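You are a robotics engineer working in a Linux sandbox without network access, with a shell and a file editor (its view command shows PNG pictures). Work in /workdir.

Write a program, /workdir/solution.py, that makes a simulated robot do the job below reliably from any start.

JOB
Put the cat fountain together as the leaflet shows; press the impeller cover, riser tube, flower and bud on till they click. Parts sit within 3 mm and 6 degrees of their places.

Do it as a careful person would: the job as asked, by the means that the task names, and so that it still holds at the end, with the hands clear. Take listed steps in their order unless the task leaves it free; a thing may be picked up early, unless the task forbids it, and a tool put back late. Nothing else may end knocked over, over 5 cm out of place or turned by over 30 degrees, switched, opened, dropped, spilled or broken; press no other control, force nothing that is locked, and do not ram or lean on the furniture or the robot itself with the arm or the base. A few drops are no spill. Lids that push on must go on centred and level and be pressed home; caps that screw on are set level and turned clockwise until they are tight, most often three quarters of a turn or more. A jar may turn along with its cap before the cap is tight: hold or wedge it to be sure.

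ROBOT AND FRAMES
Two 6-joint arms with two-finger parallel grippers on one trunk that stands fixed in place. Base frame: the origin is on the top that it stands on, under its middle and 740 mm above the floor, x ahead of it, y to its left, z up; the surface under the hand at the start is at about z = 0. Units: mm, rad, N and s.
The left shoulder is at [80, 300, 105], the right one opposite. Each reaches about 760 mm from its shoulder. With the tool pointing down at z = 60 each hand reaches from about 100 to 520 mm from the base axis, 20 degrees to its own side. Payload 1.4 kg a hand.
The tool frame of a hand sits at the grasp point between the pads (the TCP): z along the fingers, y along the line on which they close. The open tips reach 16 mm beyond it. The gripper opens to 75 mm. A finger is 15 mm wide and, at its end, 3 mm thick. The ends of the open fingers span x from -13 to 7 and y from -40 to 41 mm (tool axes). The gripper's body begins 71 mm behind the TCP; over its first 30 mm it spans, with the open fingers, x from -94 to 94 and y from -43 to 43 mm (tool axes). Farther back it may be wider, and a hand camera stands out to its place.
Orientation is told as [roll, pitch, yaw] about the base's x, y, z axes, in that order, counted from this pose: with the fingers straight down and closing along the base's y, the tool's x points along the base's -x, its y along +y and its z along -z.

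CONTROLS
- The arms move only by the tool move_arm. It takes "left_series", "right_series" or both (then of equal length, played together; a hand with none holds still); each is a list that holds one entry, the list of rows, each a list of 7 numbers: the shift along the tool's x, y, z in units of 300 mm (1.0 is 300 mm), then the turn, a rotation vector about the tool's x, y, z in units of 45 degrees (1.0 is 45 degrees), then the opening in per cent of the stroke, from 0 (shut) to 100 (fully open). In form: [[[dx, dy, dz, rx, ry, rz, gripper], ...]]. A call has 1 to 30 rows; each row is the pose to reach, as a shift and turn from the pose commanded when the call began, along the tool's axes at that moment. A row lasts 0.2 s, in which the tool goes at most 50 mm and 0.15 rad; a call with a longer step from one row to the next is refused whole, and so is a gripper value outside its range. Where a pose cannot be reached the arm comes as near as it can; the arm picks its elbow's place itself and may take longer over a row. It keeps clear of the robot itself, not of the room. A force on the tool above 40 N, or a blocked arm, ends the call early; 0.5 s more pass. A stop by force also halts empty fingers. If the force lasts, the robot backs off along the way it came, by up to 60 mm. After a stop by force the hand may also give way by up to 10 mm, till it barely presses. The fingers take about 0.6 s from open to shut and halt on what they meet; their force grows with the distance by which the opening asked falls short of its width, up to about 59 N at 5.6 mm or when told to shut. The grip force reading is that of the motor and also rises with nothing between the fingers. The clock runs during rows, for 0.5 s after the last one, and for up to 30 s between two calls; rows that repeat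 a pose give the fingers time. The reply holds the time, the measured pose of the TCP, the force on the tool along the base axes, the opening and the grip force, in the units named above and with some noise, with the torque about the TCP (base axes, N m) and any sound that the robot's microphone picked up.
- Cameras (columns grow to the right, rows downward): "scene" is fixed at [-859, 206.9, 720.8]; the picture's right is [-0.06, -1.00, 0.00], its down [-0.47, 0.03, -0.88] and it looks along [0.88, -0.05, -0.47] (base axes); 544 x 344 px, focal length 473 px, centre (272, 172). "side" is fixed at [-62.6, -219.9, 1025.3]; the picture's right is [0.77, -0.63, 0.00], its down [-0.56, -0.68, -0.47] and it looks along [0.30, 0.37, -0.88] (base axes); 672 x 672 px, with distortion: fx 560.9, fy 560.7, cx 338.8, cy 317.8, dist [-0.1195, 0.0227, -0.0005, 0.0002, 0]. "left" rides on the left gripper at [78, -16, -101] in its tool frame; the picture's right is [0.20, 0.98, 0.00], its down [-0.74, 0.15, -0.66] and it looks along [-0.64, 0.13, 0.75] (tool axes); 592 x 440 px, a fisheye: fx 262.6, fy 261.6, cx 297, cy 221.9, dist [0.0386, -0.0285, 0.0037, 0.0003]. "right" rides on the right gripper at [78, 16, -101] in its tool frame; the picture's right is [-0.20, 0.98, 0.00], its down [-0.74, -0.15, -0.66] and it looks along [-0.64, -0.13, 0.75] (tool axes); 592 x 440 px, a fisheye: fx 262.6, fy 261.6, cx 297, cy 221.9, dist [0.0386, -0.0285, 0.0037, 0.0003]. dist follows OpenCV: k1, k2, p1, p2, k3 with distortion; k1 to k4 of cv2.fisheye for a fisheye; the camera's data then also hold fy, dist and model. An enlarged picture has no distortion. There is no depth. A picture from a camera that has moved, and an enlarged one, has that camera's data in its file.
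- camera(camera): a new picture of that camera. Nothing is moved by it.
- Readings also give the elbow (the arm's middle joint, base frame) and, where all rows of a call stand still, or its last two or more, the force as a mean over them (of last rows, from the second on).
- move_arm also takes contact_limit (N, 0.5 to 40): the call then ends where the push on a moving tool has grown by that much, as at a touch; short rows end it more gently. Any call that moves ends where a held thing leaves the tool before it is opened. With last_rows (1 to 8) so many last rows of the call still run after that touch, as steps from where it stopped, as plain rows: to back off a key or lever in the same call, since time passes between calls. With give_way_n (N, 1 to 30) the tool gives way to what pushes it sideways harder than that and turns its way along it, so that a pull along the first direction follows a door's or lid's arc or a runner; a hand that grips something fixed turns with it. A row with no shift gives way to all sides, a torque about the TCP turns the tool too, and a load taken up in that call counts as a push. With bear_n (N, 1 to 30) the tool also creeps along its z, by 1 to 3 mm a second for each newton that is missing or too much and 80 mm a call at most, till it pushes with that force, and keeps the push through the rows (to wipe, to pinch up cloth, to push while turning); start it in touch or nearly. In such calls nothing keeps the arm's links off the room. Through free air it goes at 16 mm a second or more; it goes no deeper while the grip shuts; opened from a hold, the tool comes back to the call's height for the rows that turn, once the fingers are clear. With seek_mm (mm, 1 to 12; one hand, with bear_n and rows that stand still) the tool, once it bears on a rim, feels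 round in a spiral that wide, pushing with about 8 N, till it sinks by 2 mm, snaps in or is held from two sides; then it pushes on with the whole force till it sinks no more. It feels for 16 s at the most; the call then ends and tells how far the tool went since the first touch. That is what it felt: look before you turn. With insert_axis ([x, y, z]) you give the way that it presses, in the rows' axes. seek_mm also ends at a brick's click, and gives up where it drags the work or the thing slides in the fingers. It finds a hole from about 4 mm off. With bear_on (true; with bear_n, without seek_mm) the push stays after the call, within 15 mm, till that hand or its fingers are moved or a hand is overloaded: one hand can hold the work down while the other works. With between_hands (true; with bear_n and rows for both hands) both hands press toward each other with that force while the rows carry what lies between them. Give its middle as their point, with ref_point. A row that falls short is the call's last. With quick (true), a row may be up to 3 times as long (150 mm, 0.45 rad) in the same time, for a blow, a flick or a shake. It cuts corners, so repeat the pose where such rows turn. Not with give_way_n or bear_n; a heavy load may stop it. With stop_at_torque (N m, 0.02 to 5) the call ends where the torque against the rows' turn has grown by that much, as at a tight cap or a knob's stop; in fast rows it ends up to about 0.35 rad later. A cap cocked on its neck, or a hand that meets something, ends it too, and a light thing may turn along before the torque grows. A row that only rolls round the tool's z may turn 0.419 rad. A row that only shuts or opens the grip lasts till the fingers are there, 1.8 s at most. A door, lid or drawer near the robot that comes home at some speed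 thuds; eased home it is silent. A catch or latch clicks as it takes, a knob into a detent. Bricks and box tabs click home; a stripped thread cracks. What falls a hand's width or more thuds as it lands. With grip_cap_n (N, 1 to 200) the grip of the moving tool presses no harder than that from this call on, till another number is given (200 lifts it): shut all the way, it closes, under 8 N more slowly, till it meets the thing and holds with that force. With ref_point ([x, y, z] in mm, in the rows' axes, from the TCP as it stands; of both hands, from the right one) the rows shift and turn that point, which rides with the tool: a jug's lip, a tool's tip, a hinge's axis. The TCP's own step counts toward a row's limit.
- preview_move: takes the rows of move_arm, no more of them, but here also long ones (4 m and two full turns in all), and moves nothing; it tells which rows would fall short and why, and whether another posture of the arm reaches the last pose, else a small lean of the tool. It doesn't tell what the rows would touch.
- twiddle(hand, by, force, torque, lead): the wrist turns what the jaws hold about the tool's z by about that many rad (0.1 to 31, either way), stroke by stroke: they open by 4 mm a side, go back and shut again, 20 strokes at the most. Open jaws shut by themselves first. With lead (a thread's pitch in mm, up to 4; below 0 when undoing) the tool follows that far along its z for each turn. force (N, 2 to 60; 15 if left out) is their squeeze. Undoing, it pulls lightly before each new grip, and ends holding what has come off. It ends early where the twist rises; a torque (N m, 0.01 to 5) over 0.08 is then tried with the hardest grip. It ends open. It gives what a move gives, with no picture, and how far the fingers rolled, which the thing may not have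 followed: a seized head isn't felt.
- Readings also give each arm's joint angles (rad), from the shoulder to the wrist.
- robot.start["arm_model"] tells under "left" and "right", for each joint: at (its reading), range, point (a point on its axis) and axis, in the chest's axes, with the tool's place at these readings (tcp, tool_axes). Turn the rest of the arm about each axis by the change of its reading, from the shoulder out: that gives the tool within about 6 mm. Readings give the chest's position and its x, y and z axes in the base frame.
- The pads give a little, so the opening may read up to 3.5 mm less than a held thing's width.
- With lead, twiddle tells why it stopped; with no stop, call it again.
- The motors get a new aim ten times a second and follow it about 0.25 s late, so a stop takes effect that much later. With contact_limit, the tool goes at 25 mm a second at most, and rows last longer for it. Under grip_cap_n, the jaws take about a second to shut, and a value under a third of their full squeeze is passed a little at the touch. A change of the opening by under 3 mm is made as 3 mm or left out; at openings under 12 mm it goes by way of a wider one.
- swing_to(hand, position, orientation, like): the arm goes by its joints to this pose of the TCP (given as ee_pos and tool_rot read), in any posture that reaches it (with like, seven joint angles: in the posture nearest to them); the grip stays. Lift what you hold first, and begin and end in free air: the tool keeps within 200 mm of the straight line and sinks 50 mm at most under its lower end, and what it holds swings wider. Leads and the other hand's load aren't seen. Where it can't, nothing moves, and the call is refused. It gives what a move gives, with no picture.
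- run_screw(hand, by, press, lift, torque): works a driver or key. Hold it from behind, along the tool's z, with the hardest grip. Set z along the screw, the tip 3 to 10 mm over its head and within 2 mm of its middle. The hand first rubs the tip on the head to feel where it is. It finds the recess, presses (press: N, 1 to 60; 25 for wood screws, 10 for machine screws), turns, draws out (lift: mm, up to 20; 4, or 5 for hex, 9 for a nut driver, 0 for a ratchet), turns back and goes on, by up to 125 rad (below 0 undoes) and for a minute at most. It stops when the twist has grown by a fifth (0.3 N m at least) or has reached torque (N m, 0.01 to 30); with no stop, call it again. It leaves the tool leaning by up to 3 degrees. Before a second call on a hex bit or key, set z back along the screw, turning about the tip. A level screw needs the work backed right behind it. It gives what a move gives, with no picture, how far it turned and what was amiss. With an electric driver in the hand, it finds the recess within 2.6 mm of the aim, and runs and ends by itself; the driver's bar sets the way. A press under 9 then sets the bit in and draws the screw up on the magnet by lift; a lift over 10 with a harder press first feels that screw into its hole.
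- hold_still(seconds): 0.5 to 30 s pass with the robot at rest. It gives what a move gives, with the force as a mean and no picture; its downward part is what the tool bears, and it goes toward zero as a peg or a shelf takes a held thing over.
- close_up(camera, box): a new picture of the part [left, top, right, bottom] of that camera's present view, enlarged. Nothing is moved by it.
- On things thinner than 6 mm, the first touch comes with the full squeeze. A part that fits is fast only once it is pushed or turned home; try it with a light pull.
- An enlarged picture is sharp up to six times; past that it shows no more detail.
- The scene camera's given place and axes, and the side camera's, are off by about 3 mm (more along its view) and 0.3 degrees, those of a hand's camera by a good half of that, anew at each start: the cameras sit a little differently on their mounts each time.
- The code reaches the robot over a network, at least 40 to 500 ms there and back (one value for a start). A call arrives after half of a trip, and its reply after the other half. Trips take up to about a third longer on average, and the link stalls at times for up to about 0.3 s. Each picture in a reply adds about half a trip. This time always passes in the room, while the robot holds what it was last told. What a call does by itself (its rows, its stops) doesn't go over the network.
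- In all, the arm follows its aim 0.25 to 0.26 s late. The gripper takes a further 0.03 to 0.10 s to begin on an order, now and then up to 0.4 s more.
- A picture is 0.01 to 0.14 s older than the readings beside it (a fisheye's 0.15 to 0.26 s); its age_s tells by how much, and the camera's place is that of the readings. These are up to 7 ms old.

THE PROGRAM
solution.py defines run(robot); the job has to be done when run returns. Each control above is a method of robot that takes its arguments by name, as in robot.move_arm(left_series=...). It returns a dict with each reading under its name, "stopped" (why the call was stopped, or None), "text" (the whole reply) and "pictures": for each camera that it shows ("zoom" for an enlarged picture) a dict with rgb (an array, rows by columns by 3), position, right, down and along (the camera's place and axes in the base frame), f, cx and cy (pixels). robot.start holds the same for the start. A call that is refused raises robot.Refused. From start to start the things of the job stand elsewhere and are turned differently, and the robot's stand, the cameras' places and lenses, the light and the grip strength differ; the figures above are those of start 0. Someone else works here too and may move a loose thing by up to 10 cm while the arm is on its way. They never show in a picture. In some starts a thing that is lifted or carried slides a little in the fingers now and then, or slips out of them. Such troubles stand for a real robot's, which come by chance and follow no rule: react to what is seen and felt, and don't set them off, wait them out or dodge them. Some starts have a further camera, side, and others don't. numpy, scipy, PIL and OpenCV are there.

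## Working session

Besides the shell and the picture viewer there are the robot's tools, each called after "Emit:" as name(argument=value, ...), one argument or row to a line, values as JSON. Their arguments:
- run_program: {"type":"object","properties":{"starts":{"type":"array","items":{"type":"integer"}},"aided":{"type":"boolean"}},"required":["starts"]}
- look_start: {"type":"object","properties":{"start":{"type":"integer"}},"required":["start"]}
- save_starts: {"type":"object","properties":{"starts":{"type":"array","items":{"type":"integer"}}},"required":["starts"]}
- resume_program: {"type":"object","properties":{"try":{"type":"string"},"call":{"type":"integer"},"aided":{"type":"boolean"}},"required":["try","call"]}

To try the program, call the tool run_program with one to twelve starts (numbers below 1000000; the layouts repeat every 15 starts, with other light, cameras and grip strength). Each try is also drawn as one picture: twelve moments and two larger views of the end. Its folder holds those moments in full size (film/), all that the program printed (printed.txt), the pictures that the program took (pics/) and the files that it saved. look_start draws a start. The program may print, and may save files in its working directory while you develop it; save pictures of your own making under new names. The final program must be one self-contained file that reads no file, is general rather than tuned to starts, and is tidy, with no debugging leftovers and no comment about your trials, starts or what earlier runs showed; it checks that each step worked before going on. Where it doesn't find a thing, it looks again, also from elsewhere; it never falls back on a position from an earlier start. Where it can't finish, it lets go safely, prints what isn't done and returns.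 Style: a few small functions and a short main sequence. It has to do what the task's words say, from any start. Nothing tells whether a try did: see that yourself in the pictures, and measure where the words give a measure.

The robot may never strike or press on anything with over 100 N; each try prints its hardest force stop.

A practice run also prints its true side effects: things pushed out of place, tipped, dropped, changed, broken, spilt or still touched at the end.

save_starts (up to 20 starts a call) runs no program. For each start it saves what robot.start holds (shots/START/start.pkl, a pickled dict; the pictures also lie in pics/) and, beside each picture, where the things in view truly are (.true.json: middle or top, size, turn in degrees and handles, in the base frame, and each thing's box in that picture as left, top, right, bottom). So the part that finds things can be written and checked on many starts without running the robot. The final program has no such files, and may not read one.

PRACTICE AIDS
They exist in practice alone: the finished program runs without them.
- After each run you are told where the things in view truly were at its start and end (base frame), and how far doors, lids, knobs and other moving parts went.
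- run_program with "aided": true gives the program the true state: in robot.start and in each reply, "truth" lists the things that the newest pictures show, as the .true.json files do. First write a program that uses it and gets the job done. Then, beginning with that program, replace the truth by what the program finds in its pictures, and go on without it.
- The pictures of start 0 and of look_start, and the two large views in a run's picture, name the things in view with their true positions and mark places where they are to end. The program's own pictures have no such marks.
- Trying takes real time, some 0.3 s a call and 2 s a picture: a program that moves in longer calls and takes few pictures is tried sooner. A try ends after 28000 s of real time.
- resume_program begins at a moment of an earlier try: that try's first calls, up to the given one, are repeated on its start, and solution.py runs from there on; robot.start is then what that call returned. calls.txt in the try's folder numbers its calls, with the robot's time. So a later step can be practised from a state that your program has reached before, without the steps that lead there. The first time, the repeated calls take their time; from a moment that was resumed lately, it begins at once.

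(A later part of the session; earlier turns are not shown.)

View /workdir/v/a.png

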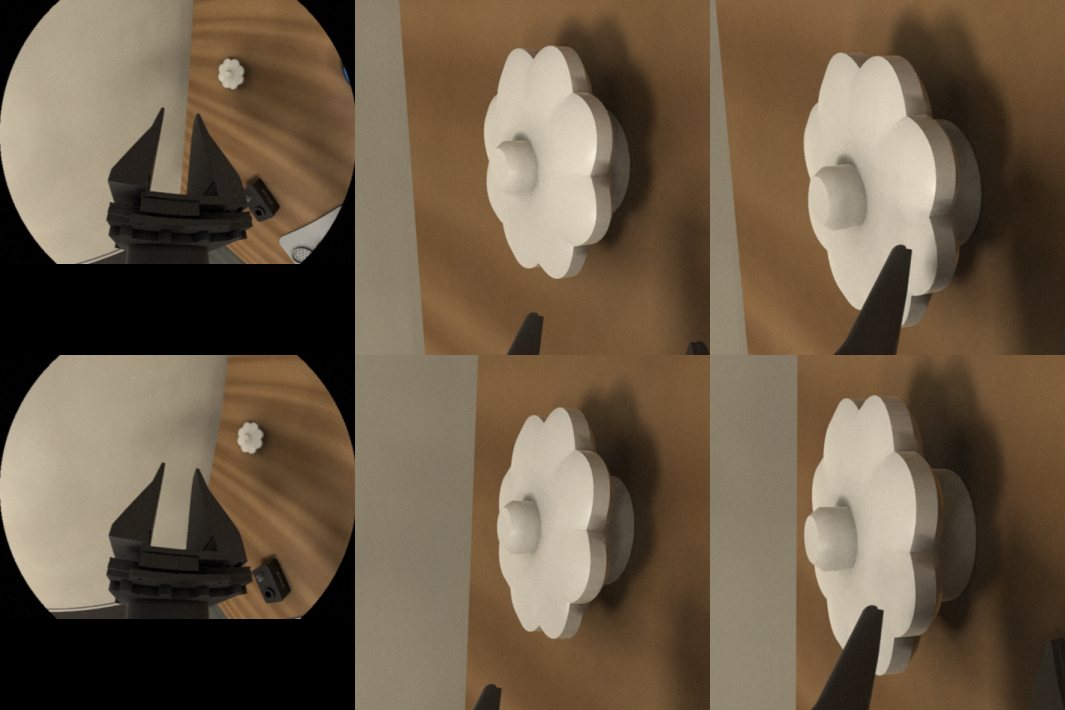

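View /workdir/v/b.png

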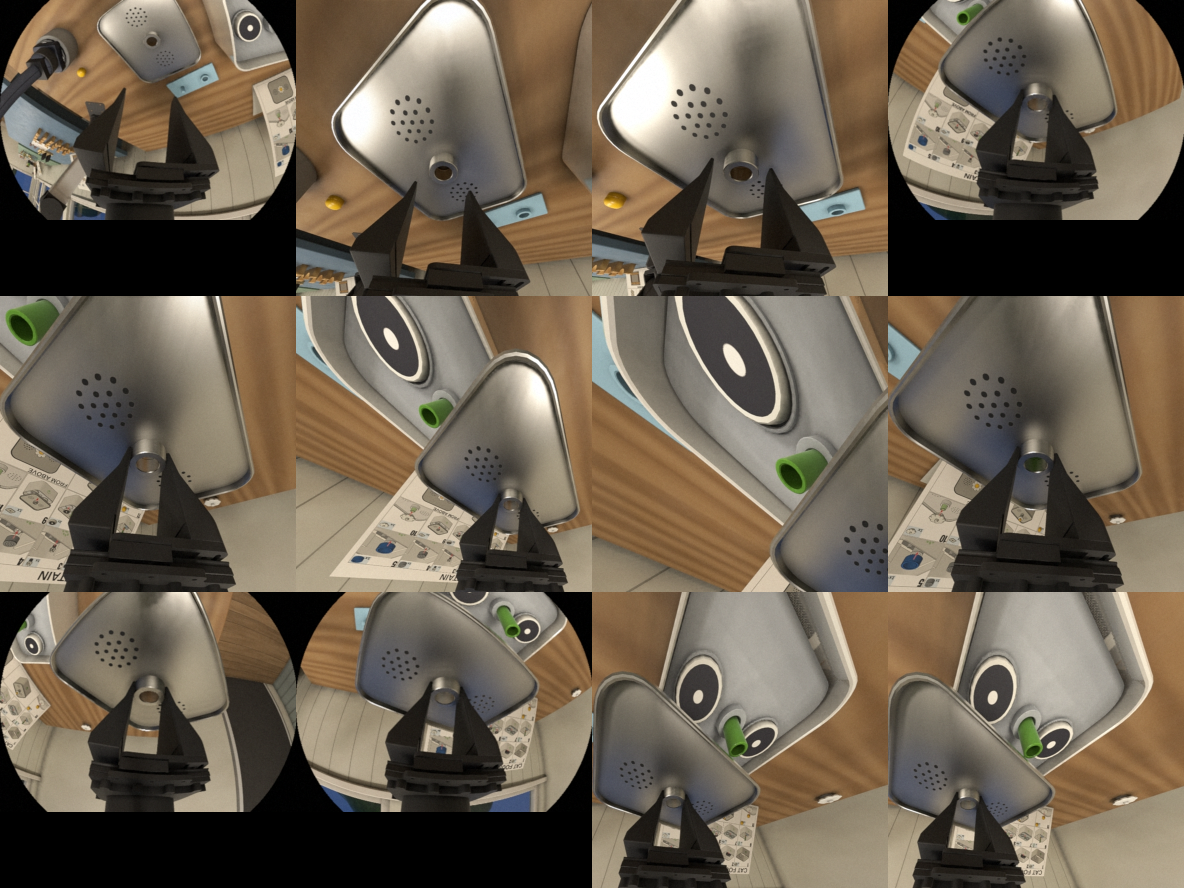

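```bash
cd /workdir && python - <<'E'
import glob,re
P=sorted((f.split('/')[-1] for f in glob.glob('runs/055_start205/pics/*.png')),key=lambda n:int(n.split('_')[0]))
P=[p for p in P if not p.startswith('000')]
C=[l.split() for l in open('runs/055_start205/calls.txt')]
S=[c for c in C if c[3] in('camera','close_up')]
print(len(P),len(S))
m={c[0]:p for c,p in zip(S,P)}
k=[int(c) for c,p in m.items() if p.startswith('735')][0]
print(';'.join('%s %s %s'%(c[0],c[1],m.get(c[0],c[3][0])) for c in C[k-3:k+45]))
E
sed -n 150,364p src/b_arm.py
```

```text
330 330
681 1200.7 m;682 1202.7 m;683 1203.1 735_left.png;684 1207.6 m;685 1208.0 737_zoom.png;686 1210.9 m;687 1211.4 739_zoom.png;688 1212.9 m;689 1214.2 m;690 1215.7 m;691 1218.2 m;692 1225.3 m;693 1227.0 m;694 1227.3 746_left.png;695 1229.1 m;696 1229.4 748_zoom.png;697 1230.7 749_zoom.png;698 1231.6 750_zoom.png;699 1236.1 m;700 1238.0 m;701 1240.7 m;702 1241.0 754_zoom.png;703 1242.8 m;704 1244.2 m;705 1246.3 m;706 1252.5 m;707 1258.8 m;708 1262.6 m;709 1269.5 m;710 1270.5 m;711 1277.5 m;712 1280.8 m;713 1287.7 m;714 1292.2 m;715 1296.3 m;716 1303.3 m;717 1310.1 m;718 1313.2 m;719 1320.1 m;720 1324.4 m;721 1329.5 m;722 1330.6 s;723 1331.7 s;724 1334.4 m;725 1334.7 779_right.png;726 1337.7 m;727 1338.0 781_right.png;728 1341.7 m
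        T = self.foot @ chain(q)[0]
        self.read(self.robot.swing_to(hand=self.name, position=T[:3, 3].tolist(),
                                      orientation=Rotation.from_matrix(T[:3, :3]).as_euler('xyz').tolist()))
        self.aim = q

    def send(self, aims, **options):
        """Plays the aims as rows, with more rows between those that lie far apart."""
        while aims:
            aims = [q for a, b in zip([self.aim, *aims], aims) for q in between(a, b)]
            rows, aims = aims[:30], aims[30:]
            self.read(self.robot.move_arm(**self.series(rows, self.grip), **options))
            self.aim = self.q if self.reply['stopped'] else rows[-1]
            if self.load and ('left the tool' in self.reply['text'] or self.opening < 0.3 * self.grasp.width):
                part, self.load = self.load, None
                raise Trouble('the %s slipped out of the fingers' % part.kind)
            if self.reply['stopped']:
                raise Trouble(self.reply['stopped'])
            if 'out of reach' in self.reply['text']:
                self.swing(self.calm(self.q))
                if norm((chain(self.q)[0] - chain(rows[-1])[0])[:3, 3]) > 40:
                    raise Trouble('the %s arm falls short' % self.name)

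    def follow(self, path, force=0):
        """Goes through these motor angles, with each joint's aim ahead by what its friction takes."""
        path = np.array([self.q, *path])
        steps = np.diff(path, axis=0)
        ways = np.clip(steps / 0.0007, -1, 1)
        leads = ways * ([friction(q, self.burden()) for q in path[1:]] + (self.lead[1] - self.lead[0]) / 2)
        aims = leads + [self.calm(q, push) for q, push in zip(path, np.linspace(0, force, len(path)))][1:]
        self.send([self.calm(self.q) + 0.8 * leads[0], *aims, *[aims[-1]] * (3 if abs(steps[-1]).max() > 0.04 else 1)])
        if not force:
            moved = (self.q - path[max(len(path) - 4, 0)]) * ways[-1] > 0.0015
            for j in np.flatnonzero(abs(ways[-1]) == 1):
                k, short = int(ways[-1, j] > 0), path[-1, j] - self.q[j]
                self.lead[k, j] += np.clip(short, -0.006, 0.006) * (0.25 if moved[j] else 0.3)

    def fingers(self, opening, **options):
        self.grip = opening
        self.send([self.aim] * 2, **options)

    def line(self, goal, step=20, start=None):
        """Motor angles along the straight way from here, or from the start, to the goal."""
        start = self.hand() if start is None else start
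        way = twist(inv(start) @ goal)
        shares = np.linspace(0, 1, 2 + int(max(norm(way[:3]), 200 * norm(way[3:])) / step))[1:]
        path = [self.solve(start @ pose(*(way * s).reshape(2, 3)), 0) for s in shares]
        if path[-1] is None:
            raise Trouble('the %s arm does not reach' % self.name)
        return [q for q in path if q is not None]

    def lines(self, goals, step):
        """Motor angles along the straight ways from here to one goal after the other."""
        return [q for start, goal in zip([self.hand(), *goals], goals) for q in self.line(goal, step, start)]

    def levers(self, point):
        """How the point moves, and how the hand turns about the vertical, with each joint."""
        _, points, axes = chain(self.links() + self.offsets)
        axes = axes @ self.base[:3, :3].T
        return np.vstack([np.cross(axes, point - apply(self.base, points[:-1])).T, axes[:, 2]])

    def burden(self):
        return WEIGHTS.get(self.load.kind, 0.2) if self.load else 0

    def calm(self, q, force=0):
        """The aim at which the joints stay at q without their friction, while the hand presses down with this force."""
        return q + self.lead.mean(0) + (weight(q, force) - weight(q, self.burden() + 0.3)) / STIFFNESS

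    def rest(self):
        """Brings the aim back to where the joints are, so that their friction holds them."""
        self.send([self.calm(self.q)])

    def holding(self, T):
        """The hand's pose with its load at T."""
        return T @ inv(self.held)

    def lacking(self, goal, tip, twisted, coarse=np.inf):
        """The joints' turns that bring the tip (a point of the hand) to where it lies at the goal.

        Foot and elbow cannot make fine steps; they take part only if they are off by more than coarse.
        """
        T, turns = self.hand(), (self.line(goal)[-1] - self.q) * [1, 0, 1, 0, 0, 0]
        miss, levers = np.r_[apply(goal, tip) - apply(T, tip), yaw_of(goal @ inv(T))], self.levers(apply(T, tip))
        turns *= abs(turns) * [1, 1, min(self.q[2] - STRAIGHT, 1), 1, 1, 1] > coarse
        joints = [1, 3, 4, 5][:3 + (abs(miss[3]) > twisted)]
        turns[joints] = np.linalg.solve(levers[:len(joints), joints], (miss - levers @ turns)[:len(joints)])
        return turns, levers

    def nudge(self, goal, tip, within, twisted=0.1, spare=0):
        """Brings the tip to the goal by short kicks, which friction turns into fine steps.

        With spare it stays about that far above, from where the shoulder alone takes it to the goal.
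        """
        self.rest()
        for count in range(24):
            if norm(apply(goal, tip) - apply(self.hand(), tip)) > 25 - 0.7 * count:
                raise Trouble('the %s hand is held up by something' % self.name)
            wanted, levers = self.lacking(goal, tip, twisted, 0.01 * max(2 * within, 1) * (1 + count))
            wanted[1] += spare / levers[2, 1]
            limits = np.array([0, max(spare / 2, 0.8, 1.5 * within), 0, within, within, 0]) * (1 + count / 12)
            wanted = np.clip(wanted, -0.04, 0.04) * (abs(wanted) * norm(levers[:3], axis=0) > limits)
            if not wanted.any():
                break
            ways, target = np.sign(wanted), self.q + wanted
            calm = self.calm(target) + (ways == 0) * np.clip(self.aim - self.calm(target), -0.006, 0.006)
            pulse = calm + ways * (friction(self.q, self.burden()) + self.kick) + np.clip(wanted, -0.01, 0.01) - self.aim
            self.send([self.aim + pulse / max(norm(levers[:3] @ pulse) / 42, 1), calm])
            short = np.clip(ways * (target - self.q) / (abs(wanted) + 0.001), -1, 1)
            self.kick = np.clip(self.kick + 0.28 * KICK * short, 0.1 * KICK, 2.6 * KICK)

    def stir(self, goal, tip, size, twisted=0.1):
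        """Lets the shoulder bear down past the goal; with a size, where it is, as the wrist aims ever wider about."""
        wanted, levers = self.lacking(goal, tip, twisted)
        wanted[1] = wanted[1] * (size == 0) - (1 if size else 3) / levers[2, 1] + friction(self.q)[1]
        centre = self.calm(self.q + wanted, 2 if size else 0.7)
        sway = [np.sin(2 * np.pi * k / np.array([1, 1, 1, 3.1, 4.4, 5.7]))
                * (friction(self.q) + 0.001 + size / 200 * min(k / 16, (23 - k) / 3)) for k in range(24 if size else 0)]
        self.send([*np.linspace(self.aim, centre, 3 if size else 6)[1:], *(centre + step for step in sway), centre])

    def lens(self):
        return self.robot.start['pictures'][self.name]

    def look(self, point=None, radius=0):
        """A picture: the whole view, or a close-up of what lies within the radius of the point."""
        if point is None:
            return View(self, self.robot.camera(camera=self.name)['pictures'][self.name])
        lens, middle = self.lens(), apply(inv(self.hand() @ self.mount), point)
        spots = pixels(lens, middle + radius * unit(grid(*[(-1, 0, 1)] * 3)))
        size = np.array(lens['rgb'].shape[1::-1])
        half = np.clip(np.ptp(spots, axis=0).max() / 2, 40, 170)
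        centre = np.clip((spots.min(0) + spots.max(0)) / 2, half, size - half)
        box = [int(v) for v in (*(centre - half), *(centre + half))]
        return View(self, self.robot.close_up(camera=self.name, box=box)['pictures']['zoom'])


# ---------------------------------------------------------------- pictures

def camera_pose(picture):
    axes = np.array([picture['right'], picture['down'], picture['along']]).T
    return pose(picture['position'], Rotation.from_matrix(axes).as_rotvec())


def bend(lens, angle):
    return np.polyval([*lens['dist'][::-1], 1], angle ** 2)


def pixels(lens, points):
    """Where points of the camera's frame show in its picture."""
    if lens.get('model') == 'fisheye':
        angle = np.arctan2(norm(points[..., :2], axis=-1), points[..., 2])[..., None]
        flat = unit(points[..., :2]) * angle * bend(lens, np.minimum(angle, 1.6))
    else:
        flat = points[..., :2] / np.maximum(points[..., 2:], 1e-3)
    return flat * [lens['f'], lens.get('fy', lens['f'])] + [lens['cx'] - 0.5, lens['cy'] - 0.5]


def framed(lens, points, margin):
    """Which points of the camera's frame lie that many pixels within its picture."""
    spots = pixels(lens, points)
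    return np.all((spots > margin) & (spots < np.array(lens['rgb'].shape[1::-1]) - 1 - margin), axis=-1)


def rays(lens, spots):
    """The inverse of pixels, for a fisheye."""
    flat = (spots + 0.5 - [lens['cx'], lens['cy']]) / [lens['f'], lens['fy']]
    angle = radius = norm(flat, axis=1, keepdims=True)
    for _ in range(6):
        angle = radius / bend(lens, angle)
    return np.c_[unit(flat) * np.sin(angle), np.cos(angle)]


def sample(image, spots):
    """The image's values at these pixels."""
    flat = spots.reshape(-1, 2).astype(np.float32)
    rows = np.pad(flat, ((0, 1000 - len(flat) % 1000), (0, 0))).reshape(-1, 1000, 2)
    values = cv2.remap(image, rows, None, cv2.INTER_LINEAR, borderMode=cv2.BORDER_REPLICATE)
    return values.reshape(-1, *image.shape[2:])[:len(flat)].reshape(spots.shape[:-1] + image.shape[2:])


class View:
    """A hand camera's picture with the posture that it was taken in."""

    def __init__(self, arm, picture):
        change = angles(inv(arm.foot) @ camera_pose(picture) @ inv(arm.told_mount)) - arm.q
        self.arm, self.lens, self.rgb = arm, picture, picture['rgb']
        self.links = arm.links() + (0.45 * change if np.all(abs(change) < 0.01) else 0)
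        self.pose, self.mount, self.opening, self.lines = arm.hand(self.links) @ arm.mount, arm.mount, arm.opening, None
        self.clear = cv2.circle(np.zeros((800, 800), np.uint8), (400, 400), 370, 1, -1)
        body = grid((-8, 95), (-66, 66), (58, 130))
        for block in (body, *(finger_points(arm.opening, side) for side in (1, -1))):
            corners = apply(inv(arm.mount), block)
            cv2.fillConvexPoly(self.clear, cv2.convexHull(np.int32(400 + 200 * corners[:, :2] / corners[:, 2:])), 0)
        self.clear = cv2.erode(self.clear, np.ones((7, 7)))

    def tones(self, blur):
        return cv2.GaussianBlur(np.sqrt(self.rgb.astype(np.float32) + 8), (0, 0), blur)

    def grain(self):
        """Thin lines where the picture has edges, holding the cosine and sine of twice their direction."""
        if self.lines is None:
            down, right = np.gradient(self.tones(1), axis=(0, 1))
            field = np.dstack([(down ** 2 - right ** 2).sum(2), -2 * (down * right).sum(2)])
            self.lines = field / (cv2.dilate(norm(field, axis=2), np.ones((5, 5))) + 0.015)[..., None]
        return self.lines

    def project(self, points):
        return pixels(self.lens, apply(inv(self.pose), points))

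    def shows(self, points):
        """Which of the points lie in the picture and not behind the gripper."""
        local = apply(inv(self.pose), points)
        in_jaws = np.all(abs(apply(self.mount, local)) < (25, self.opening / 2 - 1, 50), axis=-1)
        beside = sample(self.clear, 400 + 200 * local[..., :2] / np.maximum(local[..., 2:], 1e-3)) > 0
        return framed(self.lens, local, 3) & (in_jaws | beside)
```

```bash
cd /workdir && cat > probe.py <<'E'
def run(robot):
    s=robot.start
    print({k:s[k] for k in s if k.startswith('left_') and k not in('left_elbow',)},s['stopped'])
    r=robot.camera(camera='left')
    r2=robot.camera(camera='side')
    seen=set()
    for t in r['truth']+r2['truth']:
        n=t.get('name')
        if n not in seen and any(w in n for w in ('spout',) ) or n not in seen and s['time_s']>1000 and any(w in n for w in('dish','tube','fountain pump','deck')):
            seen.add(n);print({k:v for k,v in t.items() if k not in('box','size','handles')})
E
cp probe.py solution.py
```

```text
(no output)
```

Emit:
resume_program(
  try="055_start205",
  call=62,
  aided=true,
)

```text
start 205: the program ran to its end; ended at 164 s after 2 calls; force stops 0; side effects: none; picture: runs/056_start205/film.png
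truly, at the start (base frame, mm): fountain basin middle [394.0, 152.0, 48.0], turned 36.0 degrees; fountain pump middle [587.0, 516.0, 22.0], turned 19.0 degrees; pump impeller middle [476.0, -51.0, 14.0], turned -90.0 degrees; sponge sleeve middle [719.0, 282.0, 12.0], turned 148.0 degrees; filter deck middle [454.0, 403.0, 11.0], turned -64.0 degrees; carbon filter middle [137.0, -77.0, 8.0], turned 152.0 degrees; carbon filter middle [199.0, -146.0, 8.0], turned -84.0 degrees; drinking dish middle [216.0, 29.0, 13.0], turned -49.0 degrees; impeller cover middle [596.0, 272.0, 11.0], turned 107.0 degrees; riser tube middle [314.0, -87.0, 53.0], turned -136.0 degrees; flower spout middle [818.0, 459.0, 15.0], turned 116.0 degrees; flower bud middle [48.0, -75.0, 9.0], turned -84.0 degrees; drying stand middle [337.0, -64.0, 12.0], turned -136.0 degrees; leaflet middle [747.0, 53.0, 133.0], turned -135.0 degrees
truly, at the end (base frame, mm): fountain basin middle [394.0, 152.0, 48.0], turned 36.0 degrees; fountain pump middle [587.0, 516.0, 22.0], turned 19.0 degrees; pump impeller middle [476.0, -51.0, 14.0], turned -90.0 degrees; sponge sleeve middle [719.0, 282.0, 12.0], turned 148.0 degrees; filter deck middle [454.0, 403.0, 11.0], turned -64.0 degrees; carbon filter middle [137.0, -77.0, 8.0], turned 152.0 degrees; carbon filter middle [199.0, -146.0, 8.0], turned -84.0 degrees; drinking dish middle [216.0, 29.0, 13.0], turned -49.0 degrees; impeller cover middle [596.0, 272.0, 11.0], turned 107.0 degrees; riser tube middle [314.0, -87.0, 53.0], turned -136.0 degrees; flower spout middle [839.0, 475.0, 15.0], turned 120.0 degrees; flower bud middle [48.0, -75.0, 9.0], turned -84.0 degrees; leaflet middle [747.0, 53.0, 133.0], turned -135.0 degrees; drying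 stand middle [337.0, -64.0, 12.0], turned -136.0 degrees
{'left_ee_pos': [785.3, 441.0, 42.6], 'left_tool_rot': [-1.037, 0.007, 2.087], 'left_ft_force': [1.5, 0.5, 0.0], 'left_torque': [0.04, 0.03, -0.03], 'left_opening': 0.0, 'left_grasp_force': 17.0, 'left_joint angles': [-0.187, 1.297, 0.0, 0.555, 0.278, 1.85, 1.749]} stopped in row 6 (left hand): the held thing left the tool; the commanded pose is now the measured one
{'name': 'flower spout', 'centre': [839.0, 475.0, 15.0], 'yaw': 120.0, 'tilt': 0, 'foot_top_z': [0.0, 29.0]}
```

Emit:
resume_program(
  try="055_start205",
  call=61,
  aided=true,
)

```text
start 205: the program ran to its end; ended at 162 s after 2 calls; force stops 0; side effects: cf flower is still touched; picture: runs/057_start205/film.png
truly, at the start (base frame, mm): fountain basin middle [394.0, 152.0, 48.0], turned 36.0 degrees; fountain pump middle [587.0, 516.0, 22.0], turned 19.0 degrees; pump impeller middle [476.0, -51.0, 14.0], turned -90.0 degrees; sponge sleeve middle [719.0, 282.0, 12.0], turned 148.0 degrees; filter deck middle [454.0, 403.0, 11.0], turned -64.0 degrees; carbon filter middle [137.0, -77.0, 8.0], turned 152.0 degrees; carbon filter middle [199.0, -146.0, 8.0], turned -84.0 degrees; drinking dish middle [216.0, 29.0, 13.0], turned -49.0 degrees; impeller cover middle [596.0, 272.0, 11.0], turned 107.0 degrees; riser tube middle [314.0, -87.0, 53.0], turned -136.0 degrees; flower spout middle [818.0, 459.0, 15.0], turned 116.0 degrees; flower bud middle [48.0, -75.0, 9.0], turned -84.0 degrees; drying stand middle [337.0, -64.0, 12.0], turned -136.0 degrees; leaflet middle [747.0, 53.0, 133.0], turned -135.0 degrees
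truly, at the end (base frame, mm): fountain basin middle [394.0, 152.0, 48.0], turned 36.0 degrees; fountain pump middle [587.0, 516.0, 22.0], turned 19.0 degrees; pump impeller middle [476.0, -51.0, 14.0], turned -90.0 degrees; sponge sleeve middle [719.0, 282.0, 12.0], turned 148.0 degrees; filter deck middle [454.0, 403.0, 11.0], turned -64.0 degrees; carbon filter middle [137.0, -77.0, 8.0], turned 152.0 degrees; carbon filter middle [199.0, -146.0, 8.0], turned -84.0 degrees; drinking dish middle [216.0, 29.0, 13.0], turned -49.0 degrees; impeller cover middle [596.0, 272.0, 11.0], turned 107.0 degrees; riser tube middle [314.0, -87.0, 53.0], turned -136.0 degrees; flower spout middle [822.0, 460.0, 15.0], turned 116.0 degrees; flower bud middle [48.0, -75.0, 9.0], turned -84.0 degrees; leaflet middle [747.0, 53.0, 133.0], turned -135.0 degrees; drying stand middle [337.0, -64.0, 12.0], turned -136.0 degrees
{'left_ee_pos': [797.6, 443.3, 46.7], 'left_tool_rot': [-1.087, 0.024, 2.089], 'left_ft_force': [6.5, 0.9, 1.5], 'left_mean force': [-2.83, -1.03, 1.75], 'left_torque': [0.08, 0.06, 0.02], 'left_opening': 11.0, 'left_grasp_force': 17.9, 'left_joint angles': [-0.185, 1.401, 0.0, 0.375, 0.3, 1.854, 1.751]} None
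{'name': 'flower spout', 'centre': [822.0, 460.0, 15.0], 'yaw': 116.0, 'tilt': 0, 'foot_top_z': [0.0, 29.0]}
```

Emit:
resume_program(
  try="055_start205",
  call=60,
  aided=true,
)

```text
start 205: the program ran to its end; ended at 160 s after 2 calls; force stops 0; side effects: none; picture: runs/058_start205/film.png
truly, at the start (base frame, mm): fountain basin middle [394.0, 152.0, 48.0], turned 36.0 degrees; fountain pump middle [587.0, 516.0, 22.0], turned 19.0 degrees; pump impeller middle [476.0, -51.0, 14.0], turned -90.0 degrees; sponge sleeve middle [719.0, 282.0, 12.0], turned 148.0 degrees; filter deck middle [454.0, 403.0, 11.0], turned -64.0 degrees; carbon filter middle [137.0, -77.0, 8.0], turned 152.0 degrees; carbon filter middle [199.0, -146.0, 8.0], turned -84.0 degrees; drinking dish middle [216.0, 29.0, 13.0], turned -49.0 degrees; impeller cover middle [596.0, 272.0, 11.0], turned 107.0 degrees; riser tube middle [314.0, -87.0, 53.0], turned -136.0 degrees; flower spout middle [818.0, 459.0, 15.0], turned 116.0 degrees; flower bud middle [48.0, -75.0, 9.0], turned -84.0 degrees; drying stand middle [337.0, -64.0, 12.0], turned -136.0 degrees; leaflet middle [747.0, 53.0, 133.0], turned -135.0 degrees
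truly, at the end (base frame, mm): fountain basin middle [394.0, 152.0, 48.0], turned 36.0 degrees; fountain pump middle [587.0, 516.0, 22.0], turned 19.0 degrees; pump impeller middle [476.0, -51.0, 14.0], turned -90.0 degrees; sponge sleeve middle [719.0, 282.0, 12.0], turned 148.0 degrees; filter deck middle [454.0, 403.0, 11.0], turned -64.0 degrees; carbon filter middle [137.0, -77.0, 8.0], turned 152.0 degrees; carbon filter middle [199.0, -146.0, 8.0], turned -84.0 degrees; drinking dish middle [216.0, 29.0, 13.0], turned -49.0 degrees; impeller cover middle [596.0, 272.0, 11.0], turned 107.0 degrees; riser tube middle [314.0, -87.0, 53.0], turned -136.0 degrees; flower spout middle [818.0, 459.0, 15.0], turned 116.0 degrees; flower bud middle [48.0, -75.0, 9.0], turned -84.0 degrees; leaflet middle [747.0, 53.0, 133.0], turned -135.0 degrees; drying stand middle [337.0, -64.0, 12.0], turned -136.0 degrees
{'left_ee_pos': [792.8, 440.7, 43.9], 'left_tool_rot': [-1.058, 0.012, 2.086], 'left_ft_force': [-13.2, -3.1, 2.4], 'left_mean force': [-13.54, -3.17, 1.79], 'left_torque': [0.01, -0.13, 0.06], 'left_opening': 28.3, 'left_grasp_force': 0.0, 'left_joint angles': [-0.183, 1.367, 0.0, 0.428, 0.312, 1.852, 1.749]} None
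{'name': 'flower spout', 'centre': [818.0, 459.0, 15.0], 'yaw': 116.0, 'tilt': 0, 'foot_top_z': [0.0, 29.0]}
```

```bash
cd /workdir && cp final_056.py solution.py; ls runs/057_start205/pics runs/058_start205/pics; ls -d runs/*start{10,25,40,55,70,85,100,115,130,145,160,175,190} 2>/dev/null; for r in $(ls -d runs/*start{10,25,40,55,70,85,100,115,130,145,160,175,190} 2>/dev/null); do [ -f $r/out.txt ] && { echo $r; grep -A12 "== drag flower" $r/out.txt | grep -E "way|entry|pinched|dragged|fit" | cut -c1-150 | head -9; }; done | tail -50
```

```text
runs/057_start205/pics:
080_left.json
080_left.png
081_side.json
081_side.png

runs/058_start205/pics:
079_left.json
079_left.png
080_side.json
080_side.png
runs/011_start40
runs/029_start55
runs/030_start55
runs/031_start55
runs/034_start70
runs/041_start100
runs/043_start115
runs/044_start130
runs/047_start100
runs/047_start130
runs/048_start100
runs/048_start130
runs/049_start160
runs/050_start175
runs/054_start190
runs/047_start100
48 way 60.0 [-140.8  -29.4   -0. ]
52   fit flower 0.65 moved [ 2.8 -2.5 -4.6  0.2 -0.  -0.9] err [ 0.4 -3.7 -3.2] true [818.0, 459.0, 15.0] 0
56 entry [0.1 0.4 1.5]
57   fit flower 0.65 moved [0.2 0.2 1.3 0.3 0.1 0.2] err [ 0.6 -3.4 -1.9] true [818.0, 459.0, 15.0] 0
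61 entry [ 0.4 -0.   0.4]
62 entry [ 0.5 -0.1  2.7]
63 pinched 11.2
65 dragged 9.6 [ 3.4  5.2 11.7]
68   fit flower 0.67 moved [ 0.5  1.   2.9  0.4 -0.2 -2.9] err [ 0.3 -2.8  1. ] true [678.0, 430.0, 15.0] 0
runs/047_start130
48 way 60.0 [-141.5  -29.6   -0. ]
52   fit flower 0.64 moved [ 3.3 -0.9 -5.2  0.3 -0.3 -2. ] err [ 1.5 -1.9 -3.5] true [818.0, 459.0, 15.0] 0
56 entry [-0.   0.6  1.2]
57   fit flower 0.61 moved [-0.  -0.5  1.4  0.3 -0.2  0.1] err [ 1.5 -2.4 -2. ] true [818.0, 459.0, 15.0] 0
62 entry [ 0.2 -0.2 -0.9]
63 entry [ 2.7 -3.   4.4]
64 pinched 11.1
66 dragged 9.2 [ 4.9  2.9 12.8]
69   fit flower 0.64 moved [-0.7  3.5  2.   0.4 -0.5 -2.1] err [ 2.2 -0.5 -0.1] true [675.0, 431.0, 15.0] 0
runs/048_start100
48 way 60.0 [-141.6  -29.4   -0. ]
52   fit flower 0.65 moved [ 2.5 -0.7 -6.   0.3 -0.  -0.2] err [ 0.2 -3.  -4.7] true [818.0, 459.0, 15.0] 0
55 entry [0.4 0.7 2.3]
56   fit flower 0.65 moved [ 0.4 -0.1  1.1  0.3  0.   0.1] err [ 0.6 -3.  -3.6] true [818.0, 459.0, 15.0] 0
60 entry [ 0.4 -0.6 -0.5]
61 entry [0.2 0.4 3.9]
62 pinched 11.6
64 dragged 9.6 [ 4.1  4.8 11.9]
67   fit flower 0.68 moved [ 1.2  2.2  3.4  0.3 -0.2 -1.9] err [ 1.1 -1.1 -0.2] true [677.0, 430.0, 15.0] 0
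runs/048_start130
48 way 60.0 [-143.   -30.4   -0. ]
52   fit flower 0.64 moved [ 2.  -1.6 -4.8  0.4 -0.2  0.1] err [ 0.9 -1.  -4.6] true [818.0, 459.0, 15.0] 0
55 entry [-0.5  0.6  0.3]
56   fit flower 0.61 moved [ 0.4 -0.7  1.3  0.4 -0.1 -0. ] err [ 1.4 -1.6 -3.4] true [818.0, 459.0, 15.0] 0
59 entry [-0.3 -0.2 -1.4]
60 entry [ 1.  -3.4  4.5]
61 pinched 11.1
63 dragged 9.6 [ 5.9  2.8 12.4]
67   fit flower 0.63 moved [ 2.   4.2  2.5  0.5 -0.3 -3.1] err [ 1.1 -0.7 -0.9] true [677.0, 432.0, 15.0] 0
runs/049_start160
48 way 60.0 [-141.3  -29.4   -0. ]
53   fit flower 0.62 moved [ 3.1 -0.2 -3.1 -0.2 -0.2 -0.4] err [ 1.5 -1.5 -3. ] true [818.0, 459.0, 15.0] 0
58 entry [-0.3  0.6 -0.8]
59   fit flower 0.6 moved [ 0.2  0.3  1.7 -0.2 -0.2  0.1] err [ 1.6 -1.1 -1.3] true [818.0, 459.0, 15.0] 0
63 entry [-0.5  0.3 -0.6]
64 entry [ 0.7 -0.5  5.9]
65 pinched 10.7
67 dragged 9.1 [ 3.2  3.8 11.2]
70   fit flower 0.62 moved [ 4.4  2.7  2.1 -0.3 -0.5  1. ] err [ 2.5 -0.5  0.8] true [680.0, 432.0, 15.0] 0
```

```bash
cd /workdir && sed -i "s/any(w in n for w in ('spout',) ) or n not in seen and s/s/" probe.py && cp probe.py solution.py && cat probe.py | tail -4
```

```text
    for t in r['truth']+r2['truth']:
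        n=t.get('name')
        if n not in seen and s['time_s']>1000 and any(w in n for w in('dish','tube','fountain pump','deck')):
            seen.add(n);print({k:v for k,v in t.items() if k not in('box','size','handles')})
```

Emit:
resume_program(
  try="055_start205",
  call=705,
  aided=true,
)

```text
start 205: the program ran to its end; ended at 1247 s after 2 calls; force stops 0; side effects: cf dish is still touched; picture: runs/059_start205/film.png
truly, at the start (base frame, mm): fountain basin middle [394.0, 152.0, 48.0], turned 36.0 degrees; fountain pump middle [587.0, 516.0, 22.0], turned 19.0 degrees; pump impeller middle [476.0, -51.0, 14.0], turned -90.0 degrees; sponge sleeve middle [719.0, 282.0, 12.0], turned 148.0 degrees; filter deck middle [454.0, 403.0, 11.0], turned -64.0 degrees; carbon filter middle [137.0, -77.0, 8.0], turned 152.0 degrees; carbon filter middle [199.0, -146.0, 8.0], turned -84.0 degrees; drinking dish middle [216.0, 29.0, 13.0], turned -49.0 degrees; impeller cover middle [596.0, 272.0, 11.0], turned 107.0 degrees; riser tube middle [314.0, -87.0, 53.0], turned -136.0 degrees; flower spout middle [818.0, 459.0, 15.0], turned 116.0 degrees; flower bud middle [48.0, -75.0, 9.0], turned -84.0 degrees; drying stand middle [337.0, -64.0, 12.0], turned -136.0 degrees; leaflet middle [747.0, 53.0, 133.0], turned -135.0 degrees
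truly, at the end (base frame, mm): fountain basin middle [394.0, 152.0, 48.0], turned 36.0 degrees; filter deck middle [394.0, 151.0, 77.0], turned -144.0 degrees; carbon filter middle [349.0, 120.0, 78.0], turned -64.0 degrees; drinking dish middle [394.0, 151.0, 136.0], turned 37.0 degrees; flower spout middle [846.0, 480.0, 15.0], turned 119.0 degrees; flower bud middle [48.0, -75.0, 9.0], turned -84.0 degrees; drying stand middle [338.0, -66.0, 12.0], turned -134.0 degrees; leaflet middle [747.0, 53.0, 133.0], turned -135.0 degrees
{'left_ee_pos': [392.6, 147.6, 153.3], 'left_tool_rot': [-0.002, -0.25, -0.148], 'left_ft_force': [-3.5, 2.1, -0.2], 'left_torque': [0.03, 0.05, -0.04], 'left_opening': 31.2, 'left_grasp_force': 50.2, 'left_joint angles': [0.428, 0.311, 0.0, 1.337, 1.253, 1.637, 0.271]} None
{'name': 'fountain pump', 'centre': [376.0, 140.0, 30.0], 'yaw': 36.0, 'tilt': 0, 'foot_top_z': [8.0, 52.0]}
{'name': 'filter deck', 'centre': [394.0, 151.0, 77.0], 'yaw': -144.0, 'tilt': 0, 'foot_top_z': [66.0, 88.0]}
{'name': 'drinking dish', 'centre': [394.0, 151.0, 136.0], 'yaw': 37.0, 'tilt': 0, 'foot_top_z': [122.0, 149.0]}
{'name': 'riser tube', 'centre': [393.0, 152.0, 85.0], 'yaw': -99.0, 'tilt': 0, 'foot_top_z': [38.0, 132.0]}
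```

Emit:
resume_program(
  try="055_start205",
  call=707,
  aided=true,
)

```text
start 205: the program ran to its end; ended at 1260 s after 2 calls; force stops 0; side effects: cf dish is still touched; picture: runs/060_start205/film.png
truly, at the start (base frame, mm): fountain basin middle [394.0, 152.0, 48.0], turned 36.0 degrees; fountain pump middle [587.0, 516.0, 22.0], turned 19.0 degrees; pump impeller middle [476.0, -51.0, 14.0], turned -90.0 degrees; sponge sleeve middle [719.0, 282.0, 12.0], turned 148.0 degrees; filter deck middle [454.0, 403.0, 11.0], turned -64.0 degrees; carbon filter middle [137.0, -77.0, 8.0], turned 152.0 degrees; carbon filter middle [199.0, -146.0, 8.0], turned -84.0 degrees; drinking dish middle [216.0, 29.0, 13.0], turned -49.0 degrees; impeller cover middle [596.0, 272.0, 11.0], turned 107.0 degrees; riser tube middle [314.0, -87.0, 53.0], turned -136.0 degrees; flower spout middle [818.0, 459.0, 15.0], turned 116.0 degrees; flower bud middle [48.0, -75.0, 9.0], turned -84.0 degrees; drying stand middle [337.0, -64.0, 12.0], turned -136.0 degrees; leaflet middle [747.0, 53.0, 133.0], turned -135.0 degrees
truly, at the end (base frame, mm): fountain basin middle [394.0, 152.0, 48.0], turned 36.0 degrees; filter deck middle [394.0, 151.0, 77.0], turned -144.0 degrees; carbon filter middle [349.0, 120.0, 78.0], turned -64.0 degrees; drinking dish middle [394.0, 150.0, 132.0], turned 36.0 degrees; riser tube middle [394.0, 152.0, 85.0], turned -99.0 degrees; flower spout middle [846.0, 480.0, 15.0], turned 119.0 degrees; flower bud middle [48.0, -75.0, 9.0], turned -84.0 degrees; drying stand middle [338.0, -66.0, 12.0], turned -134.0 degrees; leaflet middle [747.0, 53.0, 133.0], turned -135.0 degrees
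{'left_ee_pos': [392.5, 146.2, 149.4], 'left_tool_rot': [-0.003, -0.236, -0.159], 'left_ft_force': [0.6, 0.6, 0.6], 'left_torque': [0.0, 0.08, -0.11], 'left_opening': 31.2, 'left_grasp_force': 50.2, 'left_joint angles': [0.429, 0.325, 0.0, 1.335, 1.255, 1.63, 0.264]} None
{'name': 'filter deck', 'centre': [394.0, 151.0, 77.0], 'yaw': -144.0, 'tilt': 0, 'foot_top_z': [66.0, 88.0]}
{'name': 'drinking dish', 'centre': [394.0, 150.0, 132.0], 'yaw': 36.0, 'tilt': 0, 'foot_top_z': [119.0, 144.0]}
{'name': 'riser tube', 'centre': [394.0, 152.0, 85.0], 'yaw': -99.0, 'tilt': 0, 'foot_top_z': [38.0, 132.0]}
```

Emit:
resume_program(
  try="055_start205",
  call=708,
  aided=true,
)

```text
start 205: the program ran to its end; ended at 1264 s after 2 calls; force stops 0; side effects: cf dish is still touched; picture: runs/061_start205/film.png
truly, at the start (base frame, mm): fountain basin middle [394.0, 152.0, 48.0], turned 36.0 degrees; fountain pump middle [587.0, 516.0, 22.0], turned 19.0 degrees; pump impeller middle [476.0, -51.0, 14.0], turned -90.0 degrees; sponge sleeve middle [719.0, 282.0, 12.0], turned 148.0 degrees; filter deck middle [454.0, 403.0, 11.0], turned -64.0 degrees; carbon filter middle [137.0, -77.0, 8.0], turned 152.0 degrees; carbon filter middle [199.0, -146.0, 8.0], turned -84.0 degrees; drinking dish middle [216.0, 29.0, 13.0], turned -49.0 degrees; impeller cover middle [596.0, 272.0, 11.0], turned 107.0 degrees; riser tube middle [314.0, -87.0, 53.0], turned -136.0 degrees; flower spout middle [818.0, 459.0, 15.0], turned 116.0 degrees; flower bud middle [48.0, -75.0, 9.0], turned -84.0 degrees; drying stand middle [337.0, -64.0, 12.0], turned -136.0 degrees; leaflet middle [747.0, 53.0, 133.0], turned -135.0 degrees
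truly, at the end (base frame, mm): fountain basin middle [394.0, 152.0, 48.0], turned 36.0 degrees; filter deck middle [394.0, 151.0, 77.0], turned -144.0 degrees; carbon filter middle [349.0, 120.0, 78.0], turned -64.0 degrees; drinking dish middle [394.0, 150.0, 131.0], turned 36.0 degrees; riser tube middle [394.0, 152.0, 85.0], turned -99.0 degrees; flower spout middle [846.0, 480.0, 15.0], turned 119.0 degrees; flower bud middle [48.0, -75.0, 9.0], turned -84.0 degrees; drying stand middle [338.0, -66.0, 12.0], turned -134.0 degrees; leaflet middle [747.0, 53.0, 133.0], turned -135.0 degrees
{'left_ee_pos': [392.0, 146.9, 149.3], 'left_tool_rot': [-0.021, -0.3, -0.15], 'left_ft_force': [4.3, -1.6, 9.4], 'left_torque': [0.29, 0.28, -0.1], 'left_opening': 31.2, 'left_grasp_force': 50.2, 'left_joint angles': [0.429, 0.253, 0.0, 1.433, 1.161, 1.632, 0.265]} None
{'name': 'filter deck', 'centre': [394.0, 151.0, 77.0], 'yaw': -144.0, 'tilt': 0, 'foot_top_z': [66.0, 88.0]}
{'name': 'drinking dish', 'centre': [394.0, 150.0, 131.0], 'yaw': 36.0, 'tilt': 0, 'foot_top_z': [118.0, 145.0]}
{'name': 'riser tube', 'centre': [394.0, 152.0, 85.0], 'yaw': -99.0, 'tilt': 0, 'foot_top_z': [38.0, 132.0]}
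```

Emit:
resume_program(
  try="055_start205",
  call=710,
  aided=true,
)

```text
start 205: the program ran to its end; ended at 1272 s after 2 calls; force stops 0; side effects: cf dish is still touched; picture: runs/062_start205/film.png
truly, at the start (base frame, mm): fountain basin middle [394.0, 152.0, 48.0], turned 36.0 degrees; fountain pump middle [587.0, 516.0, 22.0], turned 19.0 degrees; pump impeller middle [476.0, -51.0, 14.0], turned -90.0 degrees; sponge sleeve middle [719.0, 282.0, 12.0], turned 148.0 degrees; filter deck middle [454.0, 403.0, 11.0], turned -64.0 degrees; carbon filter middle [137.0, -77.0, 8.0], turned 152.0 degrees; carbon filter middle [199.0, -146.0, 8.0], turned -84.0 degrees; drinking dish middle [216.0, 29.0, 13.0], turned -49.0 degrees; impeller cover middle [596.0, 272.0, 11.0], turned 107.0 degrees; riser tube middle [314.0, -87.0, 53.0], turned -136.0 degrees; flower spout middle [818.0, 459.0, 15.0], turned 116.0 degrees; flower bud middle [48.0, -75.0, 9.0], turned -84.0 degrees; drying stand middle [337.0, -64.0, 12.0], turned -136.0 degrees; leaflet middle [747.0, 53.0, 133.0], turned -135.0 degrees
truly, at the end (base frame, mm): fountain basin middle [394.0, 152.0, 48.0], turned 36.0 degrees; filter deck middle [395.0, 152.0, 77.0], turned -144.0 degrees; carbon filter middle [350.0, 120.0, 78.0], turned -63.0 degrees; drinking dish middle [394.0, 150.0, 131.0], turned 36.0 degrees; riser tube middle [394.0, 152.0, 85.0], turned -99.0 degrees; flower spout middle [846.0, 480.0, 15.0], turned 119.0 degrees; flower bud middle [48.0, -75.0, 9.0], turned -84.0 degrees; drying stand middle [338.0, -66.0, 12.0], turned -134.0 degrees; leaflet middle [747.0, 53.0, 133.0], turned -135.0 degrees
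{'left_ee_pos': [392.4, 146.9, 147.9], 'left_tool_rot': [-0.012, -0.297, -0.15], 'left_ft_force': [0.0, 0.2, 10.9], 'left_mean force': [-0.03, 0.2, 10.32], 'left_torque': [0.22, 0.19, -0.07], 'left_opening': 31.2, 'left_grasp_force': 49.8, 'left_joint angles': [0.431, 0.258, 0.0, 1.431, 1.162, 1.641, 0.269]} None
{'name': 'filter deck', 'centre': [395.0, 152.0, 77.0], 'yaw': -144.0, 'tilt': 0, 'foot_top_z': [66.0, 88.0]}
{'name': 'drinking dish', 'centre': [394.0, 150.0, 131.0], 'yaw': 36.0, 'tilt': 0, 'foot_top_z': [118.0, 144.0]}
{'name': 'riser tube', 'centre': [394.0, 152.0, 85.0], 'yaw': -99.0, 'tilt': 0, 'foot_top_z': [38.0, 132.0]}
```

Emit:
resume_program(
  try="055_start205",
  call=714,
  aided=true,
)

```text
start 205: the program ran to its end; ended at 1293 s after 2 calls; force stops 0; side effects: cf dish is still touched; picture: runs/063_start205/film.png
truly, at the start (base frame, mm): fountain basin middle [394.0, 152.0, 48.0], turned 36.0 degrees; fountain pump middle [587.0, 516.0, 22.0], turned 19.0 degrees; pump impeller middle [476.0, -51.0, 14.0], turned -90.0 degrees; sponge sleeve middle [719.0, 282.0, 12.0], turned 148.0 degrees; filter deck middle [454.0, 403.0, 11.0], turned -64.0 degrees; carbon filter middle [137.0, -77.0, 8.0], turned 152.0 degrees; carbon filter middle [199.0, -146.0, 8.0], turned -84.0 degrees; drinking dish middle [216.0, 29.0, 13.0], turned -49.0 degrees; impeller cover middle [596.0, 272.0, 11.0], turned 107.0 degrees; riser tube middle [314.0, -87.0, 53.0], turned -136.0 degrees; flower spout middle [818.0, 459.0, 15.0], turned 116.0 degrees; flower bud middle [48.0, -75.0, 9.0], turned -84.0 degrees; drying stand middle [337.0, -64.0, 12.0], turned -136.0 degrees; leaflet middle [747.0, 53.0, 133.0],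 turned -135.0 degrees
truly, at the end (base frame, mm): fountain basin middle [394.0, 152.0, 48.0], turned 36.0 degrees; filter deck middle [395.0, 152.0, 77.0], turned -144.0 degrees; carbon filter middle [350.0, 121.0, 78.0], turned -63.0 degrees; drinking dish middle [396.0, 151.0, 130.0], turned 36.0 degrees; riser tube middle [395.0, 152.0, 85.0], turned -99.0 degrees; flower spout middle [846.0, 480.0, 15.0], turned 119.0 degrees; flower bud middle [48.0, -75.0, 9.0], turned -84.0 degrees; drying stand middle [338.0, -66.0, 12.0], turned -134.0 degrees; leaflet middle [747.0, 53.0, 133.0], turned -135.0 degrees
{'left_ee_pos': [393.8, 146.9, 147.0], 'left_tool_rot': [-0.014, -0.297, -0.147], 'left_ft_force': [-6.6, 3.9, 3.3], 'left_torque': [0.14, 0.0, -0.1], 'left_opening': 31.2, 'left_grasp_force': 50.2, 'left_joint angles': [0.429, 0.264, 0.0, 1.429, 1.159, 1.639, 0.271]} None
{'name': 'filter deck', 'centre': [395.0, 152.0, 77.0], 'yaw': -144.0, 'tilt': 0, 'foot_top_z': [66.0, 88.0]}
{'name': 'drinking dish', 'centre': [396.0, 151.0, 130.0], 'yaw': 36.0, 'tilt': 1, 'foot_top_z': [115.0, 145.0]}
{'name': 'riser tube', 'centre': [395.0, 152.0, 85.0], 'yaw': -99.0, 'tilt': 1, 'foot_top_z': [38.0, 133.0]}
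```

Emit:
resume_program(
  try="055_start205",
  call=715,
  aided=true,
)

```text
start 205: the program ran to its end; ended at 1298 s after 2 calls; force stops 0; side effects: cf dish is still touched; picture: runs/064_start205/film.png
truly, at the start (base frame, mm): fountain basin middle [394.0, 152.0, 48.0], turned 36.0 degrees; fountain pump middle [587.0, 516.0, 22.0], turned 19.0 degrees; pump impeller middle [476.0, -51.0, 14.0], turned -90.0 degrees; sponge sleeve middle [719.0, 282.0, 12.0], turned 148.0 degrees; filter deck middle [454.0, 403.0, 11.0], turned -64.0 degrees; carbon filter middle [137.0, -77.0, 8.0], turned 152.0 degrees; carbon filter middle [199.0, -146.0, 8.0], turned -84.0 degrees; drinking dish middle [216.0, 29.0, 13.0], turned -49.0 degrees; impeller cover middle [596.0, 272.0, 11.0], turned 107.0 degrees; riser tube middle [314.0, -87.0, 53.0], turned -136.0 degrees; flower spout middle [818.0, 459.0, 15.0], turned 116.0 degrees; flower bud middle [48.0, -75.0, 9.0], turned -84.0 degrees; drying stand middle [337.0, -64.0, 12.0], turned -136.0 degrees; leaflet middle [747.0, 53.0, 133.0], turned -135.0 degrees
truly, at the end (base frame, mm): fountain basin middle [394.0, 152.0, 48.0], turned 36.0 degrees; filter deck middle [394.0, 153.0, 81.0], turned -144.0 degrees; carbon filter middle [437.0, 185.0, 81.0], turned -98.0 degrees; carbon filter middle [349.0, 122.0, 83.0], turned -63.0 degrees; drinking dish middle [395.0, 151.0, 138.0], turned 36.0 degrees; riser tube middle [394.0, 154.0, 93.0], turned -98.0 degrees; flower spout middle [846.0, 480.0, 15.0], turned 119.0 degrees; flower bud middle [48.0, -75.0, 9.0], turned -84.0 degrees; drying stand middle [338.0, -66.0, 12.0], turned -134.0 degrees; leaflet middle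 [747.0, 53.0, 133.0], turned -135.0 degrees
{'left_ee_pos': [395.0, 146.8, 155.8], 'left_tool_rot': [-0.002, -0.246, -0.15], 'left_ft_force': [-8.2, 4.3, -9.7], 'left_torque': [-0.01, -0.15, -0.05], 'left_opening': 31.2, 'left_grasp_force': 50.2, 'left_joint angles': [0.428, 0.326, 0.0, 1.306, 1.271, 1.637, 0.269]} None
{'name': 'filter deck', 'centre': [394.0, 153.0, 82.0], 'yaw': -144.0, 'tilt': 3, 'foot_top_z': [65.0, 98.0]}
{'name': 'drinking dish', 'centre': [396.0, 151.0, 138.0], 'yaw': 36.0, 'tilt': 4, 'foot_top_z': [117.0, 159.0]}
{'name': 'riser tube', 'centre': [394.0, 154.0, 93.0], 'yaw': -98.0, 'tilt': 4, 'foot_top_z': [45.0, 141.0]}
```

```bash
cd /workdir && cat > probe.py <<'E'
def show(robot,tag):
    r=robot.camera(camera='left')
    print(tag,r['left_ee_pos'],r['left_ft_force'],r['left_opening'],[(t['name'][-4:],t['centre'],t['yaw'],t['foot_top_z']) for t in r['truth'] if t['name'][-4:] in('dish','tube')])
def run(robot):
    show(robot,'0')
    robot.move_arm(left_series=[[[0,0,0,0,0,0,0]]*3],grip_cap_n=5);show(robot,'soft')
    robot.move_arm(left_series=[[[0,0,0,0,0,0,55]]*3]);show(robot,'open')
    robot.hold_still(seconds=2);show(robot,'wait')
    robot.close_up(camera='left',box=[257,165,337,245])
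E
cp probe.py solution.py
```

```text
(no output)
```

Emit:
resume_program(
  try="055_start205",
  call=708,
  aided=true,
)

```text
start 205: the program crashed; ended at 1263 s after 1 calls; force stops 0; side effects: cf dish is still touched; picture: runs/065_start205/film.png
truly, at the start (base frame, mm): fountain basin middle [394.0, 152.0, 48.0], turned 36.0 degrees; fountain pump middle [587.0, 516.0, 22.0], turned 19.0 degrees; pump impeller middle [476.0, -51.0, 14.0], turned -90.0 degrees; sponge sleeve middle [719.0, 282.0, 12.0], turned 148.0 degrees; filter deck middle [454.0, 403.0, 11.0], turned -64.0 degrees; carbon filter middle [137.0, -77.0, 8.0], turned 152.0 degrees; carbon filter middle [199.0, -146.0, 8.0], turned -84.0 degrees; drinking dish middle [216.0, 29.0, 13.0], turned -49.0 degrees; impeller cover middle [596.0, 272.0, 11.0], turned 107.0 degrees; riser tube middle [314.0, -87.0, 53.0], turned -136.0 degrees; flower spout middle [818.0, 459.0, 15.0], turned 116.0 degrees; flower bud middle [48.0, -75.0, 9.0], turned -84.0 degrees; drying stand middle [337.0, -64.0, 12.0], turned -136.0 degrees; leaflet middle [747.0, 53.0, 133.0], turned -135.0 degrees
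truly, at the end (base frame, mm): fountain basin middle [394.0, 152.0, 48.0], turned 36.0 degrees; filter deck middle [394.0, 151.0, 77.0], turned -144.0 degrees; carbon filter middle [349.0, 120.0, 78.0], turned -64.0 degrees; drinking dish middle [394.0, 150.0, 131.0], turned 36.0 degrees; riser tube middle [394.0, 152.0, 85.0], turned -99.0 degrees; flower spout middle [846.0, 480.0, 15.0], turned 119.0 degrees; flower bud middle [48.0, -75.0, 9.0], turned -84.0 degrees; drying stand middle [338.0, -66.0, 12.0], turned -134.0 degrees; leaflet middle [747.0, 53.0, 133.0], turned -135.0 degrees
Traceback (most recent call last):
  File "solution.py", line 5, in run
    show(robot,'0')
    ~~~~^^^^^^^^^^^
  File "solution.py", line 3, in show
    print(tag,r['left_ee_pos'],r['left_ft_force'],r['left_opening'],[(t['name'][-4:],t['centre'],t['yaw'],t['foot_top_z']) for t in r['truth'] if t['name'][-4:] in('dish','tube')])
              ~^^^^^^^^^^^^^^^
KeyError: 'left_ee_pos'
```

```bash
cd /workdir && sed -i "s/r\['left_ee_pos'\],r\['left_ft_force'\],r\['left_opening'\],//" probe.py && cp probe.py solution.py
```

```text
(no output)
```

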